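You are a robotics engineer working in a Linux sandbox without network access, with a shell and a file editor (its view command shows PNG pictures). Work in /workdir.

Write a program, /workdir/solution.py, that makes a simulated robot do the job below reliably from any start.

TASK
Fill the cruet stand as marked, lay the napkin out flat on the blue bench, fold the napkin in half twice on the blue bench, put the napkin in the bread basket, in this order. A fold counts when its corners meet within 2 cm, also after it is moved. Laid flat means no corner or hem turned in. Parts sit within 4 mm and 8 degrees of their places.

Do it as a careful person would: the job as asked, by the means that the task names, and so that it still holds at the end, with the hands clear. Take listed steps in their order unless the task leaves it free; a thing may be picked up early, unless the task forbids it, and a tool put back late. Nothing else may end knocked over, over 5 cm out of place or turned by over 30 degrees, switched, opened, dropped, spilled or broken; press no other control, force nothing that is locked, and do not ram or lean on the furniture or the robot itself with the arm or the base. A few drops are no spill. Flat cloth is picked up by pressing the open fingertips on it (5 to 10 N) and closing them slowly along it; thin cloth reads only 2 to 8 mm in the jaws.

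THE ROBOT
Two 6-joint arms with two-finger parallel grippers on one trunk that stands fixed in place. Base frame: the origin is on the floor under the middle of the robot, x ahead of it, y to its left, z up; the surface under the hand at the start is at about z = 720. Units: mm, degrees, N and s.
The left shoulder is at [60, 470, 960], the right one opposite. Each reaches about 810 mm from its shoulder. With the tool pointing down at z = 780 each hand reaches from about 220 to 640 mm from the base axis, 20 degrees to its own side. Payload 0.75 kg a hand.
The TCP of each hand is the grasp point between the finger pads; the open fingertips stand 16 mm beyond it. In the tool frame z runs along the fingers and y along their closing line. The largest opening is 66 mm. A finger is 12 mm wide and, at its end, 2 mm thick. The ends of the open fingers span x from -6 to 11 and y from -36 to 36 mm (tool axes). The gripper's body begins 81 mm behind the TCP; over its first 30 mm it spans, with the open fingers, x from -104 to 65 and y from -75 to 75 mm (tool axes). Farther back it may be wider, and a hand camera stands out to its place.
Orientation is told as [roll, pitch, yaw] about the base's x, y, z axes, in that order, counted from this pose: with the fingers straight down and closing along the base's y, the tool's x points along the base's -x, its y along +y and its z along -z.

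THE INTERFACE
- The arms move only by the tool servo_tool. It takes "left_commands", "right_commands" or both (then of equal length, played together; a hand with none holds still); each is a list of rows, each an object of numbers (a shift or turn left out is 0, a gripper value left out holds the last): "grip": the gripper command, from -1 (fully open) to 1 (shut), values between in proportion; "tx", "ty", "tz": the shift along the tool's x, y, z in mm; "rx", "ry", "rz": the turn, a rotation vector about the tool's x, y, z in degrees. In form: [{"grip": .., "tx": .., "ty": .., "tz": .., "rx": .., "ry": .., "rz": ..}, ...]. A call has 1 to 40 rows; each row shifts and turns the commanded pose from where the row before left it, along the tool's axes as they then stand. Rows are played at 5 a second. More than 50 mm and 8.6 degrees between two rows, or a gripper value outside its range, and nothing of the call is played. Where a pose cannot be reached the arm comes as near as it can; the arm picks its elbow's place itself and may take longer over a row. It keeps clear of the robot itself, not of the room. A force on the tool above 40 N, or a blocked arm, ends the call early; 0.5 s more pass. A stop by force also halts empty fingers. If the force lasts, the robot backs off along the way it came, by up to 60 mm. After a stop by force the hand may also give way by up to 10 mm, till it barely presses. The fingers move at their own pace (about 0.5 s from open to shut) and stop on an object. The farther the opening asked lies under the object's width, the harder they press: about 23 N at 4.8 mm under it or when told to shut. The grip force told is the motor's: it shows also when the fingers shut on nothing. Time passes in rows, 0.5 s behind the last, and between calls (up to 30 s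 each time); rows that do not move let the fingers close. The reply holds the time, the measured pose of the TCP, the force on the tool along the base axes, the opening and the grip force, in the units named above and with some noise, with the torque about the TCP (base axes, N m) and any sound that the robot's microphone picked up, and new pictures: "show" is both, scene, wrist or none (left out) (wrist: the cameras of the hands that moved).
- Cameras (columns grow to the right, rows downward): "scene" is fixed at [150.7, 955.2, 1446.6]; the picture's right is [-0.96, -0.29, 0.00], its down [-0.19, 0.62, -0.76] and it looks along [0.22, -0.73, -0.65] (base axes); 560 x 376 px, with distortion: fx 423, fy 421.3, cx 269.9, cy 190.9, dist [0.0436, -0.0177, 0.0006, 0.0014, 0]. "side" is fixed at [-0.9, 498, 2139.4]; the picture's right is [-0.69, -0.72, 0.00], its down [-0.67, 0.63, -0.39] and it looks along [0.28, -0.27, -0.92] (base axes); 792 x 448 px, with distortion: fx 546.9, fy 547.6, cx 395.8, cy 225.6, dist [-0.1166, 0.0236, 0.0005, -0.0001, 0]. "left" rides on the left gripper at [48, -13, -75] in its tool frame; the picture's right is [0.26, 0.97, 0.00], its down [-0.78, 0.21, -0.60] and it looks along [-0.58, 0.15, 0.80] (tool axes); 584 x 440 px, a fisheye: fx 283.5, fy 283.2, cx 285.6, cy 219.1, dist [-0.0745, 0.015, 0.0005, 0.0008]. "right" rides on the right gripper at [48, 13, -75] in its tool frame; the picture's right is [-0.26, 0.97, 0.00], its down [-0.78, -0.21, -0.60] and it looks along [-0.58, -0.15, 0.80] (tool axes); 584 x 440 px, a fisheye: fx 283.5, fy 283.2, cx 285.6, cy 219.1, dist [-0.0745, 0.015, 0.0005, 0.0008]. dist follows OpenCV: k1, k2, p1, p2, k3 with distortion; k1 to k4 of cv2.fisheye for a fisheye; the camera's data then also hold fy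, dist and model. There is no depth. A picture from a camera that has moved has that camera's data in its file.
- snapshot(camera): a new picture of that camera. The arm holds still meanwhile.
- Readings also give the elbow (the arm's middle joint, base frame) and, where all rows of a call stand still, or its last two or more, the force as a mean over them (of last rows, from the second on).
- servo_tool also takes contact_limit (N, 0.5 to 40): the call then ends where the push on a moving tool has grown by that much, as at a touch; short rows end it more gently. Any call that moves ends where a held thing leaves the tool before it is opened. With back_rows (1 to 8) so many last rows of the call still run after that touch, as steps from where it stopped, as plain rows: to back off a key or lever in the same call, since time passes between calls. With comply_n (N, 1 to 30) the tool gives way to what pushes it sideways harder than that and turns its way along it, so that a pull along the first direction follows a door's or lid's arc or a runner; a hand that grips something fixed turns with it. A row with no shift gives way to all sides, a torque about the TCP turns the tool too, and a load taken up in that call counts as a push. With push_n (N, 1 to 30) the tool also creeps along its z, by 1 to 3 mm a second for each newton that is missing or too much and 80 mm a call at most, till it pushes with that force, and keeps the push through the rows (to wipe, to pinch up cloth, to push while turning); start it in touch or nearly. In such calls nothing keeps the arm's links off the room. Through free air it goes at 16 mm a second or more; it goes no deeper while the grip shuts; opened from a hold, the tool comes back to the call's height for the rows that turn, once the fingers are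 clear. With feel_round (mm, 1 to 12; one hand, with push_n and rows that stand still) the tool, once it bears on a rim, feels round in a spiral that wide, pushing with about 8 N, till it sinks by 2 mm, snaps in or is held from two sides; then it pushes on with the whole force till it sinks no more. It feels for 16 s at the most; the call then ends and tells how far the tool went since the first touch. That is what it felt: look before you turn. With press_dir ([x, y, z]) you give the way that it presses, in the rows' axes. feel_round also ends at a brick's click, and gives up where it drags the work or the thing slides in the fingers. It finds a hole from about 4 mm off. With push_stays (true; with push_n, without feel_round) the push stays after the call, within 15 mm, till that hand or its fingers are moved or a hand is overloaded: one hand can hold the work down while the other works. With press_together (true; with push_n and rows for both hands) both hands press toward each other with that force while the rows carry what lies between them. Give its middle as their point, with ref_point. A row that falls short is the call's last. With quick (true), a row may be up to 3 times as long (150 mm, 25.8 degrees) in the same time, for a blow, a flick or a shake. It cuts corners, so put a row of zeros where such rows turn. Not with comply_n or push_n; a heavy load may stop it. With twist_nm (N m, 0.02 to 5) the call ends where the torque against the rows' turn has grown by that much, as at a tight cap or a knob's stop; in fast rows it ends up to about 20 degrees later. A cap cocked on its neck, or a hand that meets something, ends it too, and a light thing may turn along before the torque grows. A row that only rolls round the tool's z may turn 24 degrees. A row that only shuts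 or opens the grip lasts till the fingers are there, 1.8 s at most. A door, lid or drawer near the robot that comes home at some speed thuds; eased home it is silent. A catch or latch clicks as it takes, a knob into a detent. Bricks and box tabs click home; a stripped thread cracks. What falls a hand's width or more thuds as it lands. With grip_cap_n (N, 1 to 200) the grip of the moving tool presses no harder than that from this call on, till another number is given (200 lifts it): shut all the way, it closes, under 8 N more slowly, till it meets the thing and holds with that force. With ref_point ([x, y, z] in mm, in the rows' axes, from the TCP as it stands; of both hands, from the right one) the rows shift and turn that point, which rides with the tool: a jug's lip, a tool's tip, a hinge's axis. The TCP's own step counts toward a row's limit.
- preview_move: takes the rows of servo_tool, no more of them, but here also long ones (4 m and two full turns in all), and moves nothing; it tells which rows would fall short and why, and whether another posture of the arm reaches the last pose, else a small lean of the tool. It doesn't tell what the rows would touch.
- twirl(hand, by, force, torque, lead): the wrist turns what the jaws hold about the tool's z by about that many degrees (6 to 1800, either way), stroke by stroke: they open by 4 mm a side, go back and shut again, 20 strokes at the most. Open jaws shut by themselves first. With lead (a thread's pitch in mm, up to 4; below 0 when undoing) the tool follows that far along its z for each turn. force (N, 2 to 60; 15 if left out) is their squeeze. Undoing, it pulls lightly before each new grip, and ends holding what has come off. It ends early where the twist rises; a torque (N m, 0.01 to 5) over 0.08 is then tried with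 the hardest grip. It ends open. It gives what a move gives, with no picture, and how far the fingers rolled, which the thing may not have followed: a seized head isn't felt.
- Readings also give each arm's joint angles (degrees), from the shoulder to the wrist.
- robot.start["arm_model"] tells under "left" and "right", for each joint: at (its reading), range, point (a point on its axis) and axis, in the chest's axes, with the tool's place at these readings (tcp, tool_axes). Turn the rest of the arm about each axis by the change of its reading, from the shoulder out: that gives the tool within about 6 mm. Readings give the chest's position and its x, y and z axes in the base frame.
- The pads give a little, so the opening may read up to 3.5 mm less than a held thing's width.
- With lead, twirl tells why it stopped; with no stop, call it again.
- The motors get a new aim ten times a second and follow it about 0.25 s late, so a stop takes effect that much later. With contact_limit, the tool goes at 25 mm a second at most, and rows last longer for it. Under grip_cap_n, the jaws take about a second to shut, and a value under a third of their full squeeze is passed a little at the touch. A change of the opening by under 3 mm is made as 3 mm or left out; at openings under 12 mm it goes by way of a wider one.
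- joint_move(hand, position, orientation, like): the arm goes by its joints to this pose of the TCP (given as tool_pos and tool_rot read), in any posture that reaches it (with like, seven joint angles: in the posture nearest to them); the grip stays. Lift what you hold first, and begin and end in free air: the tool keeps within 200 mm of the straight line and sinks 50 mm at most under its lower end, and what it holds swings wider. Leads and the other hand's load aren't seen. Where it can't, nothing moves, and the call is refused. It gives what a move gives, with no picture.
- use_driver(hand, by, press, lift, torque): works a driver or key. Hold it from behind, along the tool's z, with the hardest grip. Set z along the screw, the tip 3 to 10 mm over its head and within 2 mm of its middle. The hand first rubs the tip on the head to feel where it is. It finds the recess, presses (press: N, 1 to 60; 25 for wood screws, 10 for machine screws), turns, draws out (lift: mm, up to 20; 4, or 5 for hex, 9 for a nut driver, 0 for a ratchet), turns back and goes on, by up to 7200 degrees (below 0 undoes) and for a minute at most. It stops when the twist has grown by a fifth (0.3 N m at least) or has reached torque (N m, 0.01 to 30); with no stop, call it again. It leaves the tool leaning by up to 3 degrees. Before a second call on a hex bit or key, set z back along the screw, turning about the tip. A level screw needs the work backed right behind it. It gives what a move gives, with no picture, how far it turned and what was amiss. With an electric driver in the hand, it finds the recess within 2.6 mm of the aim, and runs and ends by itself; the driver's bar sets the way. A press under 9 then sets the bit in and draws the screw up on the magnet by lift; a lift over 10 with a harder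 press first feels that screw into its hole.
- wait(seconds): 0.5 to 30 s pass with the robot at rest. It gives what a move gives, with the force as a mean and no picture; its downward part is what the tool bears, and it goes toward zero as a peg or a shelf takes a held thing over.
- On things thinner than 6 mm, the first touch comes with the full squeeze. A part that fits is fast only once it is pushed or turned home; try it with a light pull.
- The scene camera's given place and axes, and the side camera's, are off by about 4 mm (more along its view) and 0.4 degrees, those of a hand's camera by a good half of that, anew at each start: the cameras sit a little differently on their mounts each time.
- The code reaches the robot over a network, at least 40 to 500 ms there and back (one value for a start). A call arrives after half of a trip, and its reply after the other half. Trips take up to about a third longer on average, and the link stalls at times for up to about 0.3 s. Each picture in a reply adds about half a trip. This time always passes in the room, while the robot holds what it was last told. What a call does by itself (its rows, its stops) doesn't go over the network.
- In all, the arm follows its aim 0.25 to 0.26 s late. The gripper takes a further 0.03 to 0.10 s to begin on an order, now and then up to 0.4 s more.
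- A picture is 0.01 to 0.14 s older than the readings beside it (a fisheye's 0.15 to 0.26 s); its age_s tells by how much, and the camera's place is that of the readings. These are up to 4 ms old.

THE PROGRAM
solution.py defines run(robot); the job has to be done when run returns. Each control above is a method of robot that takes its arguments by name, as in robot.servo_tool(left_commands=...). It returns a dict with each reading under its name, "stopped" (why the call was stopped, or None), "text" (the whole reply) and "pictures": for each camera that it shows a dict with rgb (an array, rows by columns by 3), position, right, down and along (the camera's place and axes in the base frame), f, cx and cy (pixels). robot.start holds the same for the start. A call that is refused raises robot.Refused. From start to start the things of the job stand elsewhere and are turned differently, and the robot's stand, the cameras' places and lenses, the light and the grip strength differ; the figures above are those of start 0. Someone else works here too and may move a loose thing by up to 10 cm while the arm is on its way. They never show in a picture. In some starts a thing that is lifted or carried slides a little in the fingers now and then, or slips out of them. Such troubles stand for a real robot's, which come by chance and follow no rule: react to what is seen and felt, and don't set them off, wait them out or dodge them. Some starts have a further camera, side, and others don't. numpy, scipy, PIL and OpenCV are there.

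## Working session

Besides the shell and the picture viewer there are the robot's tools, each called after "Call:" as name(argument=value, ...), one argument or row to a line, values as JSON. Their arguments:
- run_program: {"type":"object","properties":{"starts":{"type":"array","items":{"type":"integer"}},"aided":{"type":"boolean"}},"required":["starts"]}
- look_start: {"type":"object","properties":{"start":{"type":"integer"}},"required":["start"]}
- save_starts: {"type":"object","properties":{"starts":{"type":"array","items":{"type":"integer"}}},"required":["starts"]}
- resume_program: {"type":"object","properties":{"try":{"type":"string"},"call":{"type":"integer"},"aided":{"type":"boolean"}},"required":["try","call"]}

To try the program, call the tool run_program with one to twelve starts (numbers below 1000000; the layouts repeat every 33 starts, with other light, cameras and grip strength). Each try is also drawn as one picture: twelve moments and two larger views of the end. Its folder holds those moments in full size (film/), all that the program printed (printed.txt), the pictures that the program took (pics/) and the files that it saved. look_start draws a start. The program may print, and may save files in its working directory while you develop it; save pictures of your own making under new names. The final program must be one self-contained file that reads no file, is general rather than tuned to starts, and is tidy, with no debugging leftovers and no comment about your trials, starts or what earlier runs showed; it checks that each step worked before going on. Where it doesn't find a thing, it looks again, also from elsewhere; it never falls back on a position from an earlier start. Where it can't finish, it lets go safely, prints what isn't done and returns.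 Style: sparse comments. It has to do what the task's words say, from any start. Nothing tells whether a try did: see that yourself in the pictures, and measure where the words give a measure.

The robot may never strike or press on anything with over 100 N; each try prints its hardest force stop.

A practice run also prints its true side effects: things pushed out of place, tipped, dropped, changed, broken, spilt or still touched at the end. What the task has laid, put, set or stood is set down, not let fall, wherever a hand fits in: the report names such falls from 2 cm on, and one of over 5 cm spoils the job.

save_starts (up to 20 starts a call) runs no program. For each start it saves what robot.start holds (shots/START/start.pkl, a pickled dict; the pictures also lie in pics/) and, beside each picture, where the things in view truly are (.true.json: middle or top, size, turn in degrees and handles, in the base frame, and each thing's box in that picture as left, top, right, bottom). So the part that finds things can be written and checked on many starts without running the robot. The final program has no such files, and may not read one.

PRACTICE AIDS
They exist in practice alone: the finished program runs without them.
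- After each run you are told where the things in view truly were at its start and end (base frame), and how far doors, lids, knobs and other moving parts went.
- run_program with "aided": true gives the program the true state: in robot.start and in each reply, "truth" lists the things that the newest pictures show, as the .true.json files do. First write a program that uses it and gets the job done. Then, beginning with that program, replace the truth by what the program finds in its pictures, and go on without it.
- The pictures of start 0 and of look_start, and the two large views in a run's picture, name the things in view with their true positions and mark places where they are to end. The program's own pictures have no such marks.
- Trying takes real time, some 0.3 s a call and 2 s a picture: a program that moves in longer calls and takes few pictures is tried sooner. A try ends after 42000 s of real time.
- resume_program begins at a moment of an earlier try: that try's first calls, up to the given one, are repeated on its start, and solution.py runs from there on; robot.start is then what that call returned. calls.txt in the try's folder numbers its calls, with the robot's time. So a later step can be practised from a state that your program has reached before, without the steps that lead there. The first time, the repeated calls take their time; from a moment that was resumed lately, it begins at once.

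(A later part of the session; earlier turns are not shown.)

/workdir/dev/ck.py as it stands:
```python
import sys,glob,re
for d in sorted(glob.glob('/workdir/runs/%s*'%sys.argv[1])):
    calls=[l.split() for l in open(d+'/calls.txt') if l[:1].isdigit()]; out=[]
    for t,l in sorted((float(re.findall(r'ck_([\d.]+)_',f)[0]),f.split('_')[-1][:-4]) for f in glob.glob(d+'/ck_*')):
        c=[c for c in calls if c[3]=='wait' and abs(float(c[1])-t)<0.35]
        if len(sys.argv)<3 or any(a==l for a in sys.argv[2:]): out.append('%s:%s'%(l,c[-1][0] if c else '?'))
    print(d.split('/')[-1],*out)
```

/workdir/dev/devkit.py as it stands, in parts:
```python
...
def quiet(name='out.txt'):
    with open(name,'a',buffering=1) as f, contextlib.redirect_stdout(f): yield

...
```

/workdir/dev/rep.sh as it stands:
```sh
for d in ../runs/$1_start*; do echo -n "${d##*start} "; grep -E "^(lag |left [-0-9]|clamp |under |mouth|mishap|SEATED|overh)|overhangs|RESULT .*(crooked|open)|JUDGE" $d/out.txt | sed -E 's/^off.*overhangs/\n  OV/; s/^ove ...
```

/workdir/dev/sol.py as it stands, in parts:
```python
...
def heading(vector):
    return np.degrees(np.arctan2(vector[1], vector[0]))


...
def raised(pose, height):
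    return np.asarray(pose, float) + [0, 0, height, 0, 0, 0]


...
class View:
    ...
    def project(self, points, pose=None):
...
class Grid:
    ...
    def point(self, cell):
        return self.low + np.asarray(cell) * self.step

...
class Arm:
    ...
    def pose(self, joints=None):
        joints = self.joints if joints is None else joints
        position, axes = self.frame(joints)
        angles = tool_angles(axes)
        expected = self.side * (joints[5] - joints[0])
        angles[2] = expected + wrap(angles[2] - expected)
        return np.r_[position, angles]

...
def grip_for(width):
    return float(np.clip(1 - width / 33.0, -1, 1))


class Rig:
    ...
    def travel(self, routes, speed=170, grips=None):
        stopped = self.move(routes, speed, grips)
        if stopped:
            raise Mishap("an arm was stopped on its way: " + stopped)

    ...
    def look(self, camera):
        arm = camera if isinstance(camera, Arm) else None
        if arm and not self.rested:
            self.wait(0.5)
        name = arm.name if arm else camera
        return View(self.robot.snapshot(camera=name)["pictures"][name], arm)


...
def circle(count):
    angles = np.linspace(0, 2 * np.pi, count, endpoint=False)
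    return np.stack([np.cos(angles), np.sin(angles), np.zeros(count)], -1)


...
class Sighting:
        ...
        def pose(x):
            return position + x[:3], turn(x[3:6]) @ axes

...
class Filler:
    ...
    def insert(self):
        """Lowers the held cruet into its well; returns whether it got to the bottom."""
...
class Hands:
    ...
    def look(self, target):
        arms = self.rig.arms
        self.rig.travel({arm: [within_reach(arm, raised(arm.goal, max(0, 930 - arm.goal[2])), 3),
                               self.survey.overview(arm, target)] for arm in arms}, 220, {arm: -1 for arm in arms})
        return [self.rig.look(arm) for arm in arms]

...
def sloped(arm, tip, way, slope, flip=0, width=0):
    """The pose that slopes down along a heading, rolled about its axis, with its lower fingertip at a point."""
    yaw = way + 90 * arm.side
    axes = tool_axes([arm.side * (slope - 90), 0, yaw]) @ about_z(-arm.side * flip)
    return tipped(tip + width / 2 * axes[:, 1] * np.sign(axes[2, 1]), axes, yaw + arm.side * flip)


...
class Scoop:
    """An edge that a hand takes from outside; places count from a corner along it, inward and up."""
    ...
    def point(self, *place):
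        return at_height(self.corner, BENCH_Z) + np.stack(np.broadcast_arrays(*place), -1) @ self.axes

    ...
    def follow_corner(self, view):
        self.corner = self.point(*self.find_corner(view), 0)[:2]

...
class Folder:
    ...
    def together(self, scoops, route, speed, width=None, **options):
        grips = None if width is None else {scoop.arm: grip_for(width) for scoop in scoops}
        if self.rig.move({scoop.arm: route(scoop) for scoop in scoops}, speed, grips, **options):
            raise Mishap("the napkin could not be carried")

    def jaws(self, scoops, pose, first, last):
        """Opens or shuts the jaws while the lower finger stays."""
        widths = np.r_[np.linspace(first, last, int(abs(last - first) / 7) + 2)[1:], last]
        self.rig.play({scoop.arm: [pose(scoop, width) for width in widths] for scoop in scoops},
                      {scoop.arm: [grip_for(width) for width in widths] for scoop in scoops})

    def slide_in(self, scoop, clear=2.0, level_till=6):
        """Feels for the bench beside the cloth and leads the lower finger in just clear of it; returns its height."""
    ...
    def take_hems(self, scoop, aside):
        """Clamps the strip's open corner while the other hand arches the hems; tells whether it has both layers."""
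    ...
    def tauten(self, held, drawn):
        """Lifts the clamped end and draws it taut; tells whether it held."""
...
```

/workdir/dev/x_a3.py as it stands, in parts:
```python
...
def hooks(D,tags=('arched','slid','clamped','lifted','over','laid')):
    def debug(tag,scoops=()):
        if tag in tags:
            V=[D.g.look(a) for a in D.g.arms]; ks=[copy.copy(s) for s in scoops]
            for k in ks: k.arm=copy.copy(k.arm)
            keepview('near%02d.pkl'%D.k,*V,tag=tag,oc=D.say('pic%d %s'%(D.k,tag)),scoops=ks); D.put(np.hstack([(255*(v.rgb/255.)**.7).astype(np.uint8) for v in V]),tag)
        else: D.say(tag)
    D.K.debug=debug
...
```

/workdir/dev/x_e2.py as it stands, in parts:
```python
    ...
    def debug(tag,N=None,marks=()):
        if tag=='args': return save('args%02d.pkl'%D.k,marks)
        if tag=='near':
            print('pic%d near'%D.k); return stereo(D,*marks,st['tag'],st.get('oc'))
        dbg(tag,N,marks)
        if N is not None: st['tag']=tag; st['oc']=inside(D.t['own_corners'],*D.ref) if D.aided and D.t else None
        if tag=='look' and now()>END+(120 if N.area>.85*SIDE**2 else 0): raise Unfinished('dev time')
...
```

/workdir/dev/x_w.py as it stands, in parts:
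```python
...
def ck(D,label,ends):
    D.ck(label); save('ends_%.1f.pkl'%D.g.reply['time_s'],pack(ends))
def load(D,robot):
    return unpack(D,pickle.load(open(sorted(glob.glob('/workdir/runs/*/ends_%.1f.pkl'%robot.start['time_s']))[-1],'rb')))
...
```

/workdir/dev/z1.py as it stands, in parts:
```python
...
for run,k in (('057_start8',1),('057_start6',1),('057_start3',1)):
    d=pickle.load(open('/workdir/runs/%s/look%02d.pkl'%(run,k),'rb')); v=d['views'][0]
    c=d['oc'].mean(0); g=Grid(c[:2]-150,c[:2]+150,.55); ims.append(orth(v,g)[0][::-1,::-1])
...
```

```bash
cd /workdir/dev; cut -c1-200 ../runs/138_start57/out.txt; python3 ck.py 138_start57; cat zo.py; ls ../runs/138_start57
```

```text
 692 pic0 fold1 [[232, -66, 1], [239, -71, 5], [571, -83, 1], [570, -82, 1]] 0.48 top 21 gaps [8, 1]
   seen 0.493 [341. 166. 330. 154.]  [7. 7. 2. 0.] [5. 7.] [16, 17, 11, 16] [159. 167.]
corner [3.5 2.5]
 706 arched [[250, -71, 1], [255, -75, 5], [569, -84, 1], [569, -83, 1]] 0.47 top 21 gaps [7, 1]
mouth [16.9 -5.5  4.6] 65.8855372655444 3.3164513039053767
[-0.5, -0.8, 0.7] [-0.2, -0.2, 1.9] [-0.4, -0.9, 0.7] [-0.5, -1.0, 0.5] [-0.7, -0.6, 0.5] [-0.7, -0.6, 0.6] [-1.2, -0.8, 0.6] [-0.5, -0.8, 1.5] [-0.2, -0.3, 1.8]  716 under [[254, -71, 6], [259, -74, 
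 720 slid [[233, -64, 6], [241, -62, 22], [567, -86, 1], [566, -85, 1]] 0.48 top 25 gaps [17, 1]
clamp 1.8 [26.4 24.7  3.3]
 727 pic1 clamped [[235, -66, 12], [244, -69, 22], [567, -86, 1], [566, -85, 1]] 0.48 top 22 gaps [13, 1]
corner [ 2.  22.5]
under 0.0
 730 pic2 lifted [[248, -69, 52], [257, -72, 63], [567, -86, 1], [566, -85, 1]] 0.46 top 63 gaps [14, 1]
corner [-4.5  0. ]
[1.3, 2.5, 3.7] [0.3, 1.0, 2.9] [-0.1, 1.0, 2.3] [-0.5, 1.5, 1.7] [0.1, 1.3, 2.4] [-0.5, 1.1, 1.7] [-0.8, 0.6, 2.5]  745 under [[234, -64, 18], [243, -67, 28], [567, -86, 1], [566, -85, 1]] 0.48 top 2
clamp 1.6 [25.4 12.7  5.1]
 749 pic3 clamped [[234, -64, 18], [243, -67, 28], [567, -86, 1], [566, -85, 1]] 0.48 top 28 gaps [13, 1]
lag 12 0.15553187118856293
lag 5 3.066331472230905
lag -2 7.879442346005368
under 0.0
 753 pic4 lifted [[260, -66, 77], [269, -69, 87], [565, -86, 1], [566, -85, 1]] 0.44 top 87 gaps [13, 1]
took True
left 15.916748522005072 span 125.14386939687199
 769 pic5 over [[554, -63, 52], [541, -77, 50], [563, -85, 1], [564, -84, 1]] 0.25 top 62 gaps [19, 56, 54, 56, 54, 1]
corner [ 3.  -3.5]
corner [9. 1.]
tips [array([ 3.2,  2.1, -0. ]), array([1.6, 1.5, 1.1])]
 774 pic6 laid [[560, -64, 34], [546, -77, 34], [563, -85, 2], [564, -84, 1]] 0.25 top 50 gaps [19, 38, 37, 38, 38, 1]
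    down [29.1 25.9 14.1] 1.8 32.4 None
 774 down [[560, -64, 34], [546, -77, 34], [563, -85, 2], [564, -84, 1]] 0.25 top 50 gaps [19, 38, 37, 38, 38, 1]
    cap [26.8 25.3 14.5] 2.5 3.4 None
 776 cap [[562, -66, 33], [548, -78, 34], [563, -85, 2], [564, -84, 1]] 0.25 top 51 gaps [18, 36, 36, 36, 37, 1]
    w [30.6 20.1 14.4] 2.8 4.1 None
 777 w [[559, -72, 32], [544, -83, 34], [563, -85, 1], [564, -84, 1]] 0.25 top 49 gaps [18, 33, 38, 33, 38, 1]
    w [32.7 16.  15.5] 2.5 2.1 None
 779 w [[556, -73, 36], [541, -87, 34], [563, -85, 1], [564, -84, 1]] 0.25 top 50 gaps [20, 37, 39, 37, 40, 1]
    w [32.9 11.5 16.9] 2.8 3.1 None
 780 w [[555, -78, 38], [540, -89, 34], [563, -85, 1], [564, -84, 1]] 0.26 top 45 gaps [19, 38, 40, 38, 41, 1]
    w [33.4  8.8 16.7] 3.2 4.3 None
 781 w [[554, -80, 38], [540, -90, 33], [563, -85, 1], [564, -84, 1]] 0.26 top 42 gaps [17, 38, 39, 38, 40, 1]
    w [31.2 -0.9 15.4] 3.0 1.8 None
 782 w [[557, -89, 34], [546, -94, 26], [563, -85, 1], [564, -84, 1]] 0.26 top 36 gaps [14, 33, 31, 34, 32, 1]
    w [31.5 -6.8 15.3] 3.5 4.1 None
 783 w [[556, -98, 32], [547, -95, 23], [563, -85, 1], [564, -84, 1]] 0.26 top 35 gaps [13, 34, 28, 34, 29, 1]
    w [ 29.3 -17.9  13.7] 2.1 4.2 None
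 785 w [[558, -111, 28], [567, -84, 4], [566, -84, 2], [567, -84, 1]] 0.27 top 34 gaps [37, 38, 2, 39, 3, 1]
 786 pic7 wiped [[558, -111, 28], [567, -84, 4], [566, -84, 2], [567, -84, 1]] 0.27 top 34 gaps [37, 38, 2, 39, 3, 1]
 792 pic8 laid [[557, -110, 1], [568, -82, 3], [566, -84, 2], [567, -84, 1]] 0.27 top 29 gaps [29, 27, 3, 27, 2, 1]
 809 pic9 fold2 [[557, -111, 1], [568, -82, 3], [566, -84, 2], [567, -84, 1]] 0.27 top 30 gaps [30, 28, 3, 28, 2, 1]
   seen 0.271 [170. 200. 160. 164.]  [ 4.  9. 13.  1.] [11.  4.] [15, 12, 13, 14] 
138_start57 fold1.0:541 taut:611 over:621 fold2.9:663
"""zo.py cols size RUN:kL,kR : crops round the fingertips"""
import sys,cv2,numpy as np
cols=int(sys.argv[1]); sz=int(sys.argv[2]); ims=[]
for a in sys.argv[3:]:
    r,ks=a.split(':')
    for k in ks.split(','):
        im=cv2.imread('/workdir/runs/%s/top%02d.png'%(r,int(k.rstrip('LRlr'))))
        if k[-1] in 'LRlr': x=584*(k[-1] in 'Rr'); im=np.ascontiguousarray(np.rot90(im[20:280,x+155:x+415],1 if k[-1] in 'Rl' else -1))
        im=cv2.resize(im,(sz,sz),interpolation=cv2.INTER_CUBIC); cv2.putText(im,k,(5,22),0,.7,(0,255,255),2); ims.append(im)
ims+=[ims[0]*0]*(-len(ims)%cols)
cv2.imwrite('/workdir/dev/o.png',np.vstack([np.hstack(ims[k:k+cols]) for k in range(0,len(ims),cols)]))
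calls.txt
ck_694.7_fold1.0.pkl
ck_755.3_taut.pkl
ck_772.5_over.pkl
ck_810.9_fold2.9.pkl
ends_755.3.pkl
ends_772.5.pkl
film
film.png
look00.pkl
look09.pkl
near01.pkl
near02.pkl
near03.pkl
near04.pkl
near05.pkl
near06.pkl
near07.pkl
near08.pkl
out.txt
pics
printed.txt
solution.py
top00.png
top01.png
top02.png
top03.png
top04.png
top05.png
top06.png
top07.png
top08.png
top09.png
```

```bash
cd /workdir/dev; python3 zo.py 4 400 138_start57:0,3L,4L,4R,5L,6L,6R,7L,7R,8L,8R,9
```

```text
(no output)
```

View /workdir/dev/o.png

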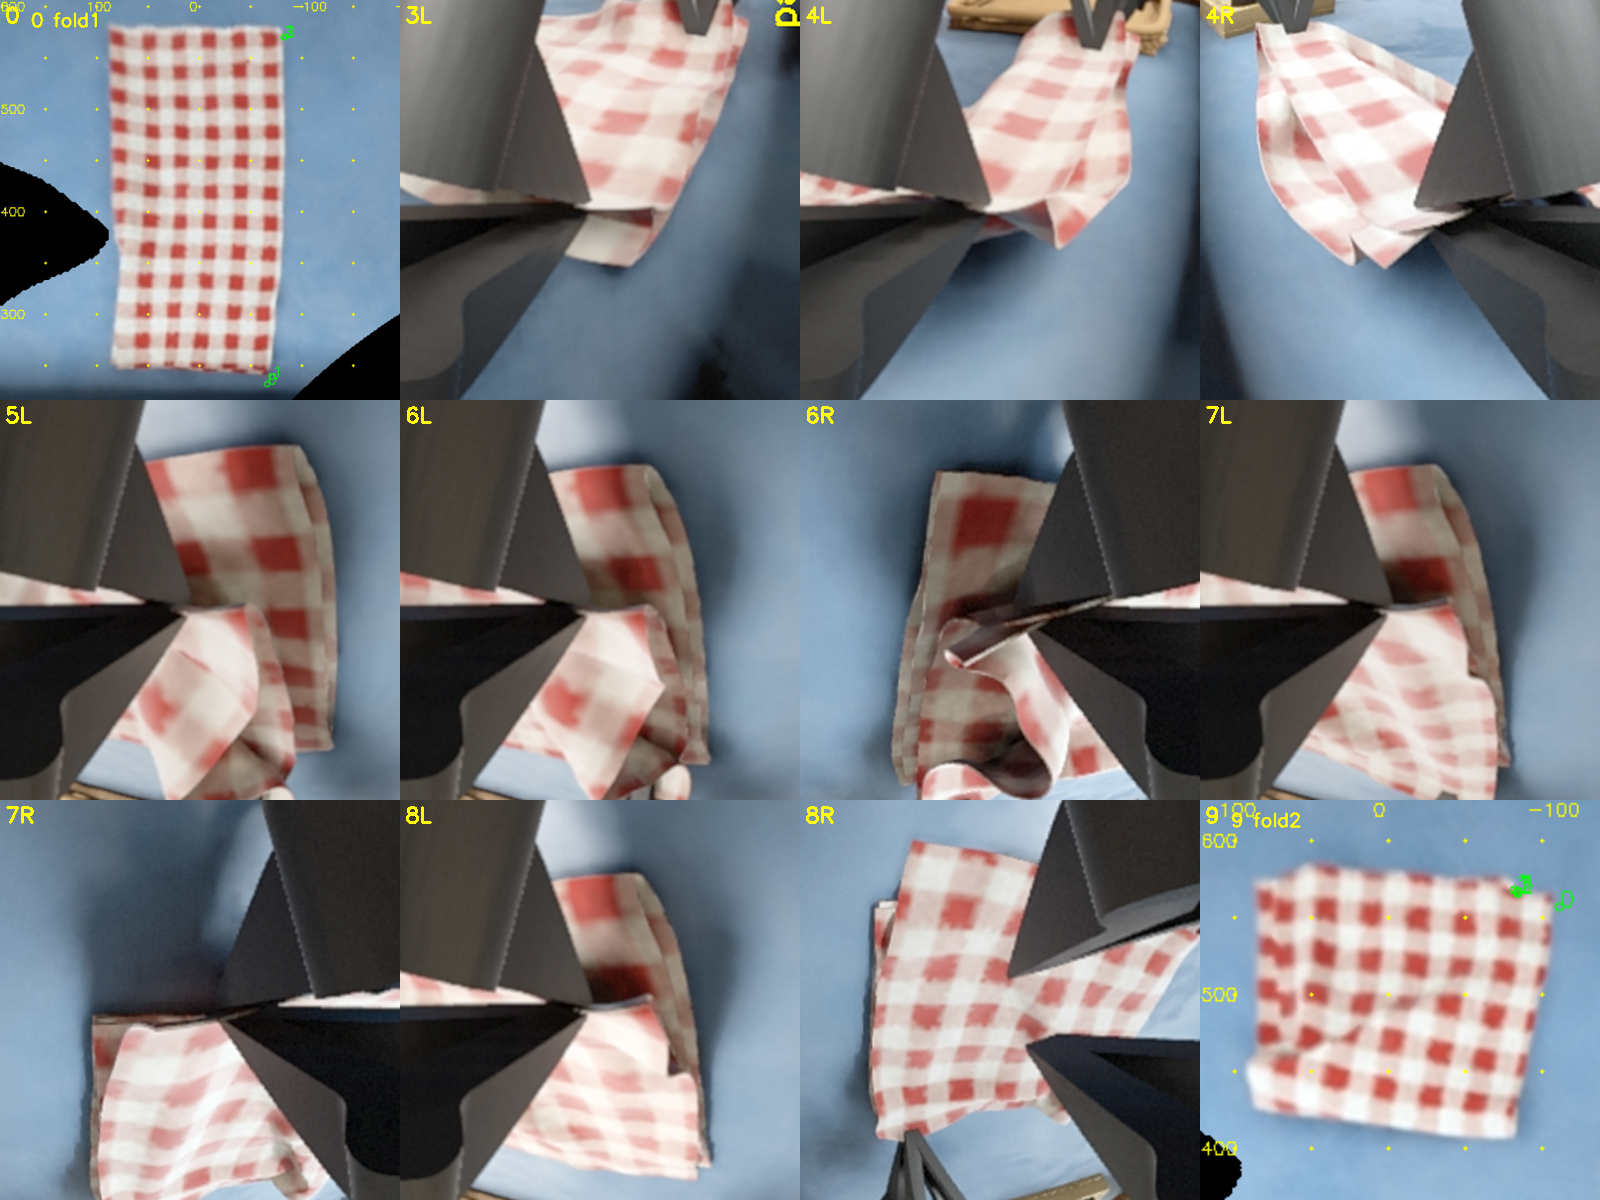

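```bash
cd /workdir/dev; grep -n "^SIDE\|^CHECK" parts/*.py; cat > k30.py <<'EOF'
"""k30.py RUN:look x0 x1 y0 y1 z : top view zoom of a look's two views"""
import sys,pickle; from devkit import *
r,k=sys.argv[1].split(':'); x0,x1,y0,y1,z=map(float,sys.argv[2:7]); d=pickle.load(open('/workdir/runs/%s/look%02d.pkl'%(r,int(k)),'rb'))
st=(y1-y0)/800; X,Y=np.meshgrid(np.arange(x1,x0,-st),np.arange(y1,y0,-st),indexing='ij'); ims=[]
for v in d['views']:
    p=v.project(np.stack([X,Y,0*X+720+z],-1)).astype(np.float32); im=cv2.remap(v.rgb,p,None,cv2.INTER_CUBIC)
    for y in range(int(y0)//20*20,int(y1),20): cv2.putText(im,str(y),(int((y1-y)/st),14),0,.4,(255,255,0)); cv2.line(im,(int((y1-y)/st),0),(int((y1-y)/st),22),(255,255,0))
    for c in d['oc']: cv2.circle(im,(int((y1-c[1])/st),int((x1-c[0])/st)),4,(0,255,0))
    ims.append(im)
cv2.imwrite('o.png',np.hstack(ims)[...,::-1])
EOF
python3 k30.py 138_start57:9 390 610 -130 110 3
```

```text
parts/60_napkin.py:5:SIDE = 330.0
parts/60_napkin.py:7:CHECK = 29.3  # the period of the checks; the napkin's midlines are borders between stripes
```

View /workdir/dev/o.png

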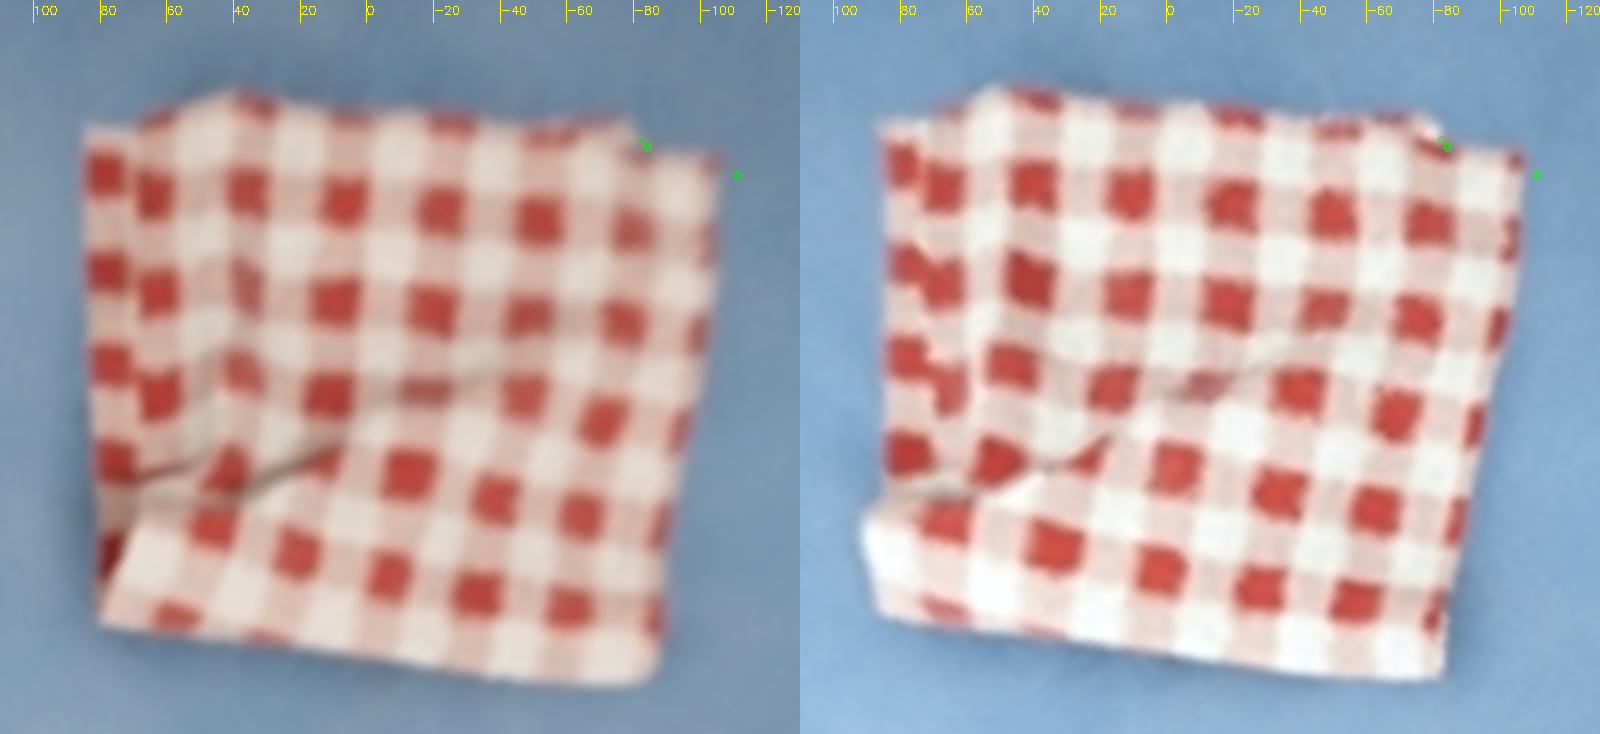

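```bash
cd /workdir/dev
cat >> x_w.py <<'EOF'
def hems(D,robot,aside=0):
    g,K=D.g,D.K
    if not D.label.startswith('fold1'): return load(D,robot)
    N=D.H.see('fold1'); fl,nl,nr,fr=N.upright
    sides=(g.left,nl,fl,40,12),(g.right,nr,fr,28,24)
    ends={Scoop(a,n,f-n,N.middle,*b):Scoop(a,f,n-f,N.middle) for a,n,f,*b in sides}; c,o=ends
    above=sloped(c.arm,o.point(48,100,180),heading(-o.inward),52,-90)
    g.travel({o.arm:[o.pose(*p,0,-45,46) for p in((-70,200),(-24,65))],c.arm:[above,raised(above,-60)]},220,{o.arm:grip_for(o.gape)})
    print('hems',K.take_hems(o,aside)); K.together([o],lambda s:[s.pose(s.deep,10,ahead=-2)],70); c.grasp=24
    K.together([c],lambda s:[s.pose(-16,80,0,-45,46)],150,c.gape); K.debug('above',[c])
    K.together([c],lambda s:[s.pose(-26,14,s.gape)],150); c.follow_corner(g.look(c.arm)); K.debug('before',[c]); ck(D,'before',ends)
    return ends
def crease(robot,deep=3,clear=2):
    D=Dev(robot); hooks(D,('above','before')); g,K=D.g,D.K
    with quiet():
        ends=hems(D,robot); c,o=ends; hooks(D,('under','half','clamped','lifted'))
        c.deep=deep; floor=K.slide_in(c,clear); h=floor+max(3,clear)
        K.together([c],lambda s:[s.pose(s.deep,h,s.gape)],50); K.jaws([c],lambda s,w:s.pose(s.deep,h,w),c.gape,12); K.debug('half',[c])
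        K.jaws([c],lambda s,w:s.pose(s.deep,h,w),12,0); print('clamp',c.arm.width); K.debug('clamped',[c])
        K.tauten(o,c); K.debug('lifted',[c,o]); print('span',np.subtract(*(s.point(s.grasp,s.deep,0)[:2] for s in ends))@o.inward); ck(D,'taut',ends)
EOF
cat > ../solution.py <<'EOF'
import sys; sys.path.insert(0,'/workdir/dev')
from x_w import *
def run(robot): crease(robot,2,2)
EOF
```

```text
(no output)
```

Call:
resume_program(
  try="138_start57",
  call=541,
  aided=true,
)

```text
start 57: the program ran to its end; ended at 770 s after 93 calls; force stops 0; side effects: cs basket was pushed out of place; cs napkin is still touched; picture: runs/139_start57/film.png
truly, at the start (base frame, mm): cruet stand middle [310.0, 429.0, 798.0], turned -79.0 degrees; oil flask middle [583.0, 368.0, 783.0], turned -14.0 degrees; vinegar flask middle [528.0, 150.0, 783.0], turned 104.0 degrees; salt shaker middle [391.0, 595.0, 752.0], turned -174.0 degrees; pepper shaker middle [608.0, 289.0, 752.0], turned -12.0 degrees; toothpick pot middle [489.0, 459.0, 753.0], turned 44.0 degrees; napkin middle [383.0, 69.0, 743.0], its own corners [[336.0, 69.0, 721.0], [389.0, -36.0, 723.0], [382.0, 26.0, 774.0], [378.0, 215.0, 721.0]], 21% lying open; blue bench top [390.0, 110.0, 720.0], turned -90.0 degrees; bread basket top [305.0, -210.0, 726.0], turned -90.0 degrees; bread basket middle [305.0, -210.0, 735.0], turned -90.0 degrees
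truly, at the end (base frame, mm): cruet stand middle [309.0, 430.0, 798.0], turned -78.0 degrees; oil flask middle [327.0, 477.0, 791.0], turned -41.0 degrees; vinegar flask middle [345.0, 395.0, 791.0], turned -157.0 degrees; salt shaker middle [263.0, 479.0, 760.0], turned 118.0 degrees; pepper shaker middle [285.0, 369.0, 760.0], turned 22.0 degrees; toothpick pot middle [273.0, 422.0, 761.0], turned 73.0 degrees; napkin middle [406.0, -5.0, 733.0], its own corners [[261.0, -69.0, 796.0], [271.0, -72.0, 807.0], [567.0, -82.0, 721.0], [566.0, -82.0, 721.0]], 44% lying open; blue bench top [390.0, 110.0, 720.0], turned -90.0 degrees; bread basket top [383.0, -369.0, 726.0], turned -89.0 degrees; bread basket middle [383.0, -369.0, 735.0], turned -89.0 degrees
```

```bash
cd /workdir/dev; cut -c1-200 ../runs/139_start57/out.txt | tail -18; python3 ck.py 139_start57; python3 zo.py 4 400 139_start57:1L,2L,2R,3L,4L,5L,6L,6R
```

```text
 733 clamped [[236, -65, 12], [244, -68, 23], [566, -86, 1], [565, -86, 1]] 0.48 top 23 gaps [13, 1]
corner [ 3.5 22.5]
under 0.0
 736 lifted [[248, -68, 53], [256, -71, 63], [566, -86, 1], [565, -86, 1]] 0.46 top 63 gaps [13, 1]
hems True
 741 pic1 above [[235, -67, 18], [243, -70, 28], [566, -86, 1], [565, -86, 1]] 0.47 top 28 gaps [13, 1]
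corner [-5.5  0.5]
 745 pic2 before [[235, -66, 18], [243, -69, 28], [566, -86, 1], [565, -86, 1]] 0.48 top 28 gaps [13, 1]
[0.6, 0.4, 1.7] [0.5, -0.9, 1.9] [1.0, -0.0, 3.3] [1.0, -0.3, 3.2] [0.5, -0.9, 1.8]  756 pic3 under [[235, -66, 17], [243, -69, 28], [566, -86, 1], [565, -86, 1]] 0.48 top 28 gaps [13, 1]
 760 pic4 half [[235, -66, 17], [243, -69, 27], [566, -86, 1], [565, -86, 1]] 0.48 top 27 gaps [13, 1]
clamp 0.0
 763 pic5 clamped [[235, -66, 17], [243, -69, 27], [566, -86, 1], [565, -86, 1]] 0.48 top 27 gaps [13, 1]
lag 2 -1.9895815310997416
lag -5 -1.9582912762478486
lag -12 -1.8374236821975014
lag -19 -1.726995223013052
 768 pic6 lifted [[260, -67, 76], [270, -70, 87], [566, -86, 1], [565, -86, 1]] 0.44 top 87 gaps [15, 1]
span 150.66180727931098
139_start57 fold1.0:548 before:600 taut:634
```

View /workdir/dev/o.png

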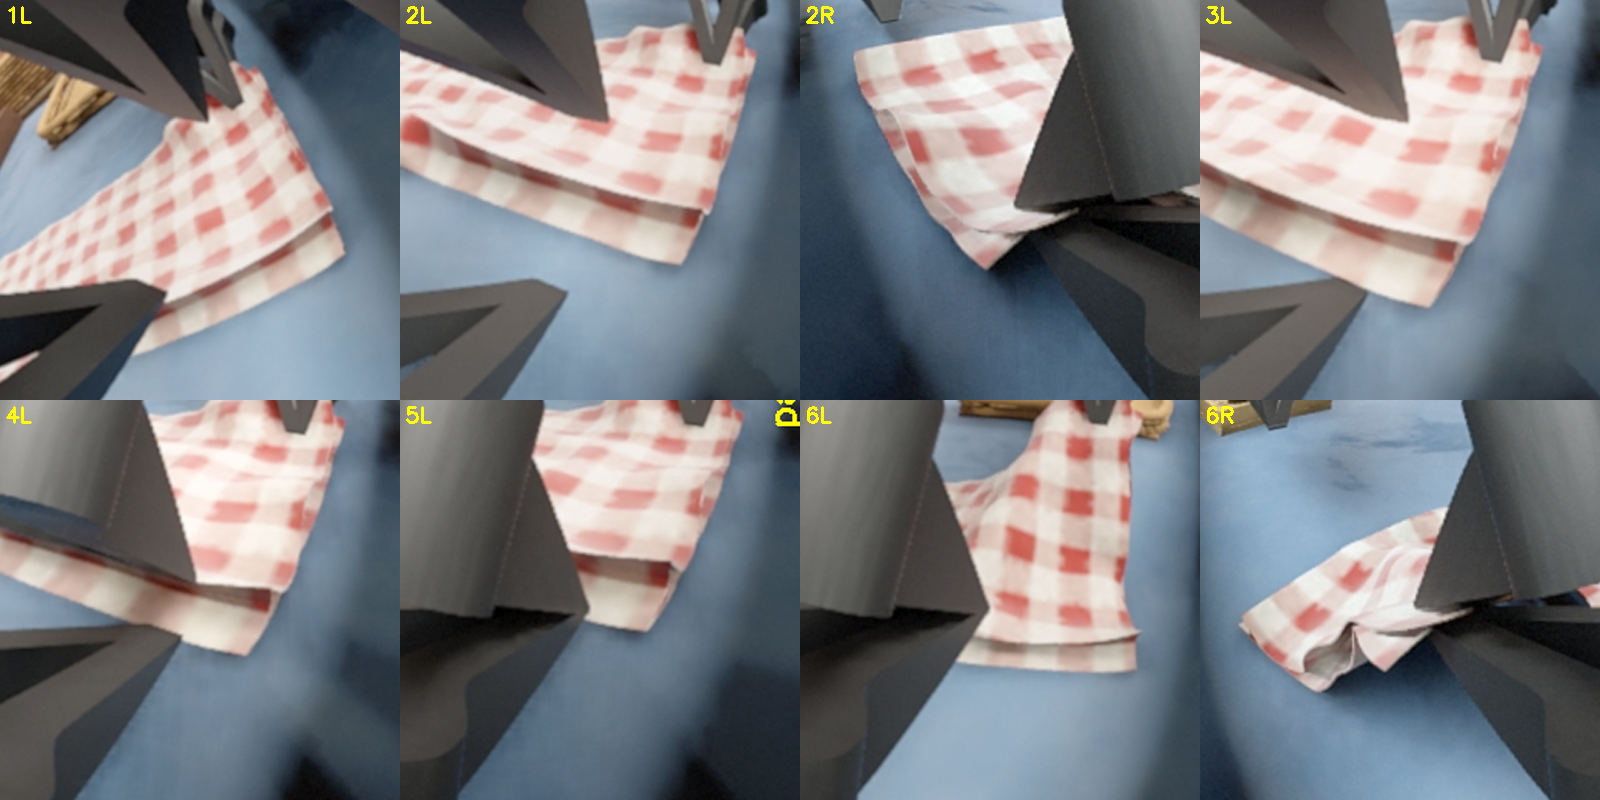

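```bash
cd /workdir/dev
for f in ../runs/13[2-7]_*/out.txt; do echo == $f; grep -E "^pinch \[[0-9.]+, [0-9.]+\]|pinch \[[0-9.]+, [0-9.]+\]$|^\[[0-9.]+, [0-9.]+\]$|overhangs|pic[0-9]+ fold[12]|^left [0-9-]" -A1 $f | grep -E "pinch \[[0-9.]+, [0-9.]+\]|^\[[0-9.]+, [0-9.]+\]$|overhangs|fold[12]|seen 0.[45]|^left [0-9-]" | sed -E 's/.*(pinch \[)/\1/; s/.*overhangs/ov/; s/.*(pic[0-9]+ fold.).*top/\1 top/; s/.*seen.*(\[[0-9. ]+\])$/W\1/; s/(left [0-9-]+)\..*/\1/' | tr '\n' ' ' | sed 's/pinch/\npinch/g' | cut -c1-230; echo; done
```

```text
== ../runs/135_start35/out.txt

pinch [2.4, 2.2] ov [1.4 0.3] [2.4, 2.2] pic4 fold1 top 12 gaps [3, 7] W[164. 169.] left 17 pic13 fold2 top 18 gaps [5, 15, 17, 9, 13, 6] 
pinch [1.9, 1.9] ov [3.1 2.5] [1.9, 1.9] pic26 fold1 top 29 gaps [6, 17] W[157. 164.] left 27 pic35 fold2 top 28 gaps [5, 16, 20, 34, 36, 41] 

== ../runs/135_start38/out.txt

pinch [2.1, 2.1] ov [2.5 0.2] [2.1, 2.1] pic5 fold1 top 22 gaps [24, 8] W[157. 156.] 
pinch [1.8, 1.8] ov [ 1.2 -1.9] [1.8, 1.8] pic16 fold1 top 27 gaps [27, 16] W[165. 154.] 
pinch [2.1, 2.1] ov [-13.5  -0.2] [2.1, 2.1] pic24 fold1 top 31 gaps [25, 14] W[155. 149.] 

== ../runs/135_start41/out.txt

pinch [2.5, 2.2] ov [14.4  2.1] [2.5, 2.2] pic7 fold1 top 32 gaps [8, 11] W[164. 146.] left -16 pic16 fold2 top 31 gaps [9, 17, 7, 8, 7, 12] 
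pinch [2.1, 2.2] ov [-1.1  0.7] [2.1, 2.2] pic27 fold1 top 25 gaps [12, 8] W[166. 159.] left 8 pic36 fold2 top 30 gaps [24, 28, 6, 26, 3, 8] 
pinch [2.7, 2.1] ov [-10.5   1.7] [2.7, 2.1] pic41 fold1 top 23 gaps [13, 14] W[165. 149.] left 17 pic50 fold2 top 26 gaps [26, 21, 22, 12, 15, 20] 

== ../runs/135_start44/out.txt

pinch [2.3, 2.3] ov [1.7 0.5] [2.3, 2.3] pic17 fold1 top 18 gaps [10, 31] W[167. 166.] 
pinch [1.9, 10.3] ov [1.4 1.8] [1.9, 10.3] pic27 fold1 top 13 gaps [14, 20] W[166. 167.] 

== ../runs/135_start46/out.txt

pinch [1.8, 2.2] ov [0.  2.2] [1.8, 2.2] pic11 fold1 top 25 gaps [20, 24] W[156. 161.] 
pinch [1.8, 2.2] ov [0.1 1.6] [1.8, 2.2] pic21 fold1 top 21 gaps [8, 23] W[155. 166.] 

== ../runs/135_start60/out.txt

pinch [2.2, 2.9] ov [-1.  -3.4] [2.2, 2.9] pic5 fold1 top 22 gaps [5, 2] W[155. 170.] left 26 pic16 fold2 top 25 gaps [80, 62, 30, 61, 28, 3] 
pinch [2.6, 2.2] ov [-0.7 -4.1] [2.6, 2.2] pic29 fold1 top 23 gaps [16, 7] W[167. 159.] left -7 pic38 fold2 top 27 gaps [16, 13, 17, 8, 15, 6] 

== ../runs/136_start47/out.txt

pinch [2.7, 2.1] ov [-0.   9.1] 
pinch [2.1, 2.1] ov [ 0.5 21.2] 
pinch [11.7, 11.4] ov [-1.8 -2. ] 
pinch [2.1, 2.1] ov [1.3 3.5] [2.1, 2.1] pic32 fold1 top 26 gaps [11, 6] W[154. 156.] left -10 pic41 fold2 top 25 gaps [10, 23, 22] 

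== ../runs/136_start48/out.txt

== ../runs/136_start49/out.txt

pinch [2.2, 1.8] ov [-1.3 -1.2] [2.2, 1.8] pic10 fold1 top 16 gaps [36, 15] W[175. 169.] 

== ../runs/136_start50/out.txt

== ../runs/136_start51/out.txt

pinch [2.7, 2.7] ov [-0.7  0.4] [2.7, 2.7] pic13 fold1 top 21 gaps [7, 17] W[160. 157.] 
pinch [2.3, 2.3] ov [-0.5 -0.7] [2.3, 2.3] pic36 fold1 top 14 gaps [8, 7] W[162. 170.] pic41 fold1 top 14 gaps [10, 8] W[164. 169.] 

== ../runs/136_start52/out.txt

pinch [2.3, 1.7] ov [3.2 0.6] [2.3, 1.7] pic24 fold1 top 17 gaps [16, 7] W[166. 169.] left 24 pic33 fold2 top 48 gaps [19, 20, 2, 24, 7, 5] 

== ../runs/137_start53/out.txt

pinch [1.8, 2.2] ov [0.1 1.7] [1.8, 2.3] pic11 fold1 top 24 gaps [2, 6] W[156. 169.] 

== ../runs/137_start54/out.txt

pinch [2.5, 2.9] ov [-7.5  5.2] [2.5, 2.9] pic11 fold1 top 23 gaps [17, 17] W[157. 163.] left 19 pic20 fold2 top 42 gaps [27, 21, 23, 35, 21, 15] 

== ../runs/137_start55/out.txt

pinch [2.6, 2.4] ov [ 2.3 -0.3] [2.6, 2.4] pic17 fold1 top 22 gaps [7, 13] W[157. 152.] left -5 pic26 fold2 top 44 gaps [21, 18, 26, 15, 24, 7] 

== ../runs/137_start56/out.txt

pinch [2.9, 2.6] ov [-5.2 -0.4] [2.9, 2.6] pic10 fold1 top 32 gaps [38, 16] W[162. 149.] 
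pinch [2.9, 2.2] ov [ -0.6 -11.8] 
pinch [2.2, 2.2] ov [  2.  -21.5] 

== ../runs/137_start57/out.txt

pinch [2.3, 2.8] ov [-0.4  2.4] [2.3, 2.8] pic16 fold1 top 21 gaps [8, 1] W[159. 169.] left 16 pic25 fold2 top 36 gaps [36, 20, 17, 20, 17, 0] 
pinch [2.5, 2.3] ov [-0.9 -0.6] [2.5, 2.3] pic43 fold1 top 24 gaps [8, 13] W[160. 155.] left -4 pic52 fold2 top 24 gaps [33, 27, 8, 16, 17, 12] 

== ../runs/137_start58/out.txt

pinch [2.2, 1.9] ov [-0.1  0.4] [2.2, 1.9] pic10 fold1 top 17 gaps [9, 17] W[166. 156.] pic15 fold1 top 17 gaps [10, 16] W[164. 156.] 
pinch [2.8, 1.9] ov [-1.7 -0.4] [2.8, 1.9] pic32 fold1 top 22 gaps [6, 8] W[162. 155.] pic38 fold1 top 21 gaps [6, 11] W[165. 154.] pic44 fold1 top 22 gaps [6, 8] W[164. 156.] left 6 pic53 fold2 top 33 gaps [25, 23, 8, 18, 7, 10] 
```

```bash
cd /workdir/dev; cat k29.py; ls ../runs/137_start57/pics | head -5; cat ../runs/137_start57/pics/$(ls ../runs/137_start57/pics | grep left.json | head -1) | head -c 900
```

```text
"""k29.py cols width cam RUN:pic:before:after  pictures of a camera round the time of a pic"""
import sys,glob,re,cv2,numpy as np
cols,w,cam=int(sys.argv[1]),int(sys.argv[2]),sys.argv[3]; ims=[]
for a in sys.argv[4:]:
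    r,k,b,c=a.split(':'); d='/workdir/runs/'+r; t=int(re.search(r'(\d+) pic%s '%k,open(d+'/out.txt').read())[1])
    fs=[g for n,g in sorted((int(g.split('/')[-1].split('_')[0]),g) for g in glob.glob(d+'/pics/*.png')) if n]; T=[float(l.split()[1]) for l in open(d+'/calls.txt') if 'snapshot' in l][-len(fs):]
    L=[(x,g) for x,g in zip(T,fs) if cam in g]; i=np.searchsorted([x for x,g in L],t-2)
    for x,g in L[i-int(b):i+int(c)]:
        im=cv2.imread(g)
        if cam in('left','right'): im=np.ascontiguousarray(np.rot90(im[0:400,60:460],1 if cam=='right' else -1))
        im=cv2.resize(im,(w,w*im.shape[0]//im.shape[1])); cv2.putText(im,'%s %d'%(r[-2:],x),(5,22),0,.7,(0,255,255),2); ims.append(im)
ims+=[ims[0]*0]*(-len(ims)%cols)
cv2.imwrite('/workdir/dev/o.png',np.vstack([np.hstack(ims[k:k+cols]) for k in range(0,len(ims),cols)]))
000_left.json
000_left.png
000_right.json
000_right.png
000_scene.json
{"position": [333.3, 447.4, 1135.0], "right": [-0.2541, 0.9672, 0.0021], "down": [0.7814, 0.2041, 0.5897], "along": [0.5699, 0.1515, -0.8076], "f": 283.5, "cx": 285.6, "cy": 219.1, "fy": 283.2, "dist": [-0.0745, 0.015, 0.0005, 0.0008], "model": "fisheye", "age_s": 0.19}
```

```bash
cd /workdir/dev; cat > k31.py <<'EOF'
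"""left pictures before the crease is taken"""
import sys,glob,json,cv2,numpy as np
ims=[]
for d in sorted(sum((glob.glob('/workdir/runs/%s*'%r) for r in sys.argv[2:]),[])):
    last=-99
    for n,f in sorted((int(f.split('/')[-1].split('_')[0]),f) for f in glob.glob(d+'/pics/*_left.json')):
        j=json.load(open(f)); p=j['position']
        if p[2]<815 and p[1]>110 and p[0]<300 and j['along'][1]<-.4 and j['along'][0]>.3:
            if n-last>12:
                im=np.ascontiguousarray(np.rot90(cv2.imread(f[:-4]+'png')[20:300,135:415],-1)); im=(255*(im/255.)**.75).astype(np.uint8); cv2.putText(im,d[-11:]+' %d'%n,(5,272),0,.55,(0,255,255),2); ims.append(im)
            last=n
cols=int(sys.argv[1]); ims+=[ims[0]*0]*(-len(ims)%cols)
cv2.imwrite('o.png',np.vstack([np.hstack(ims[k:k+cols]) for k in range(0,len(ims),cols)]))
EOF
python3 k31.py 5 135 136 137; cp o.png o2.png; python3 k29.py 4 400 right 137_start57:16:4:0 135_start35:4:4:0 135_start35:26:4:0
```

```text
(no output)
```

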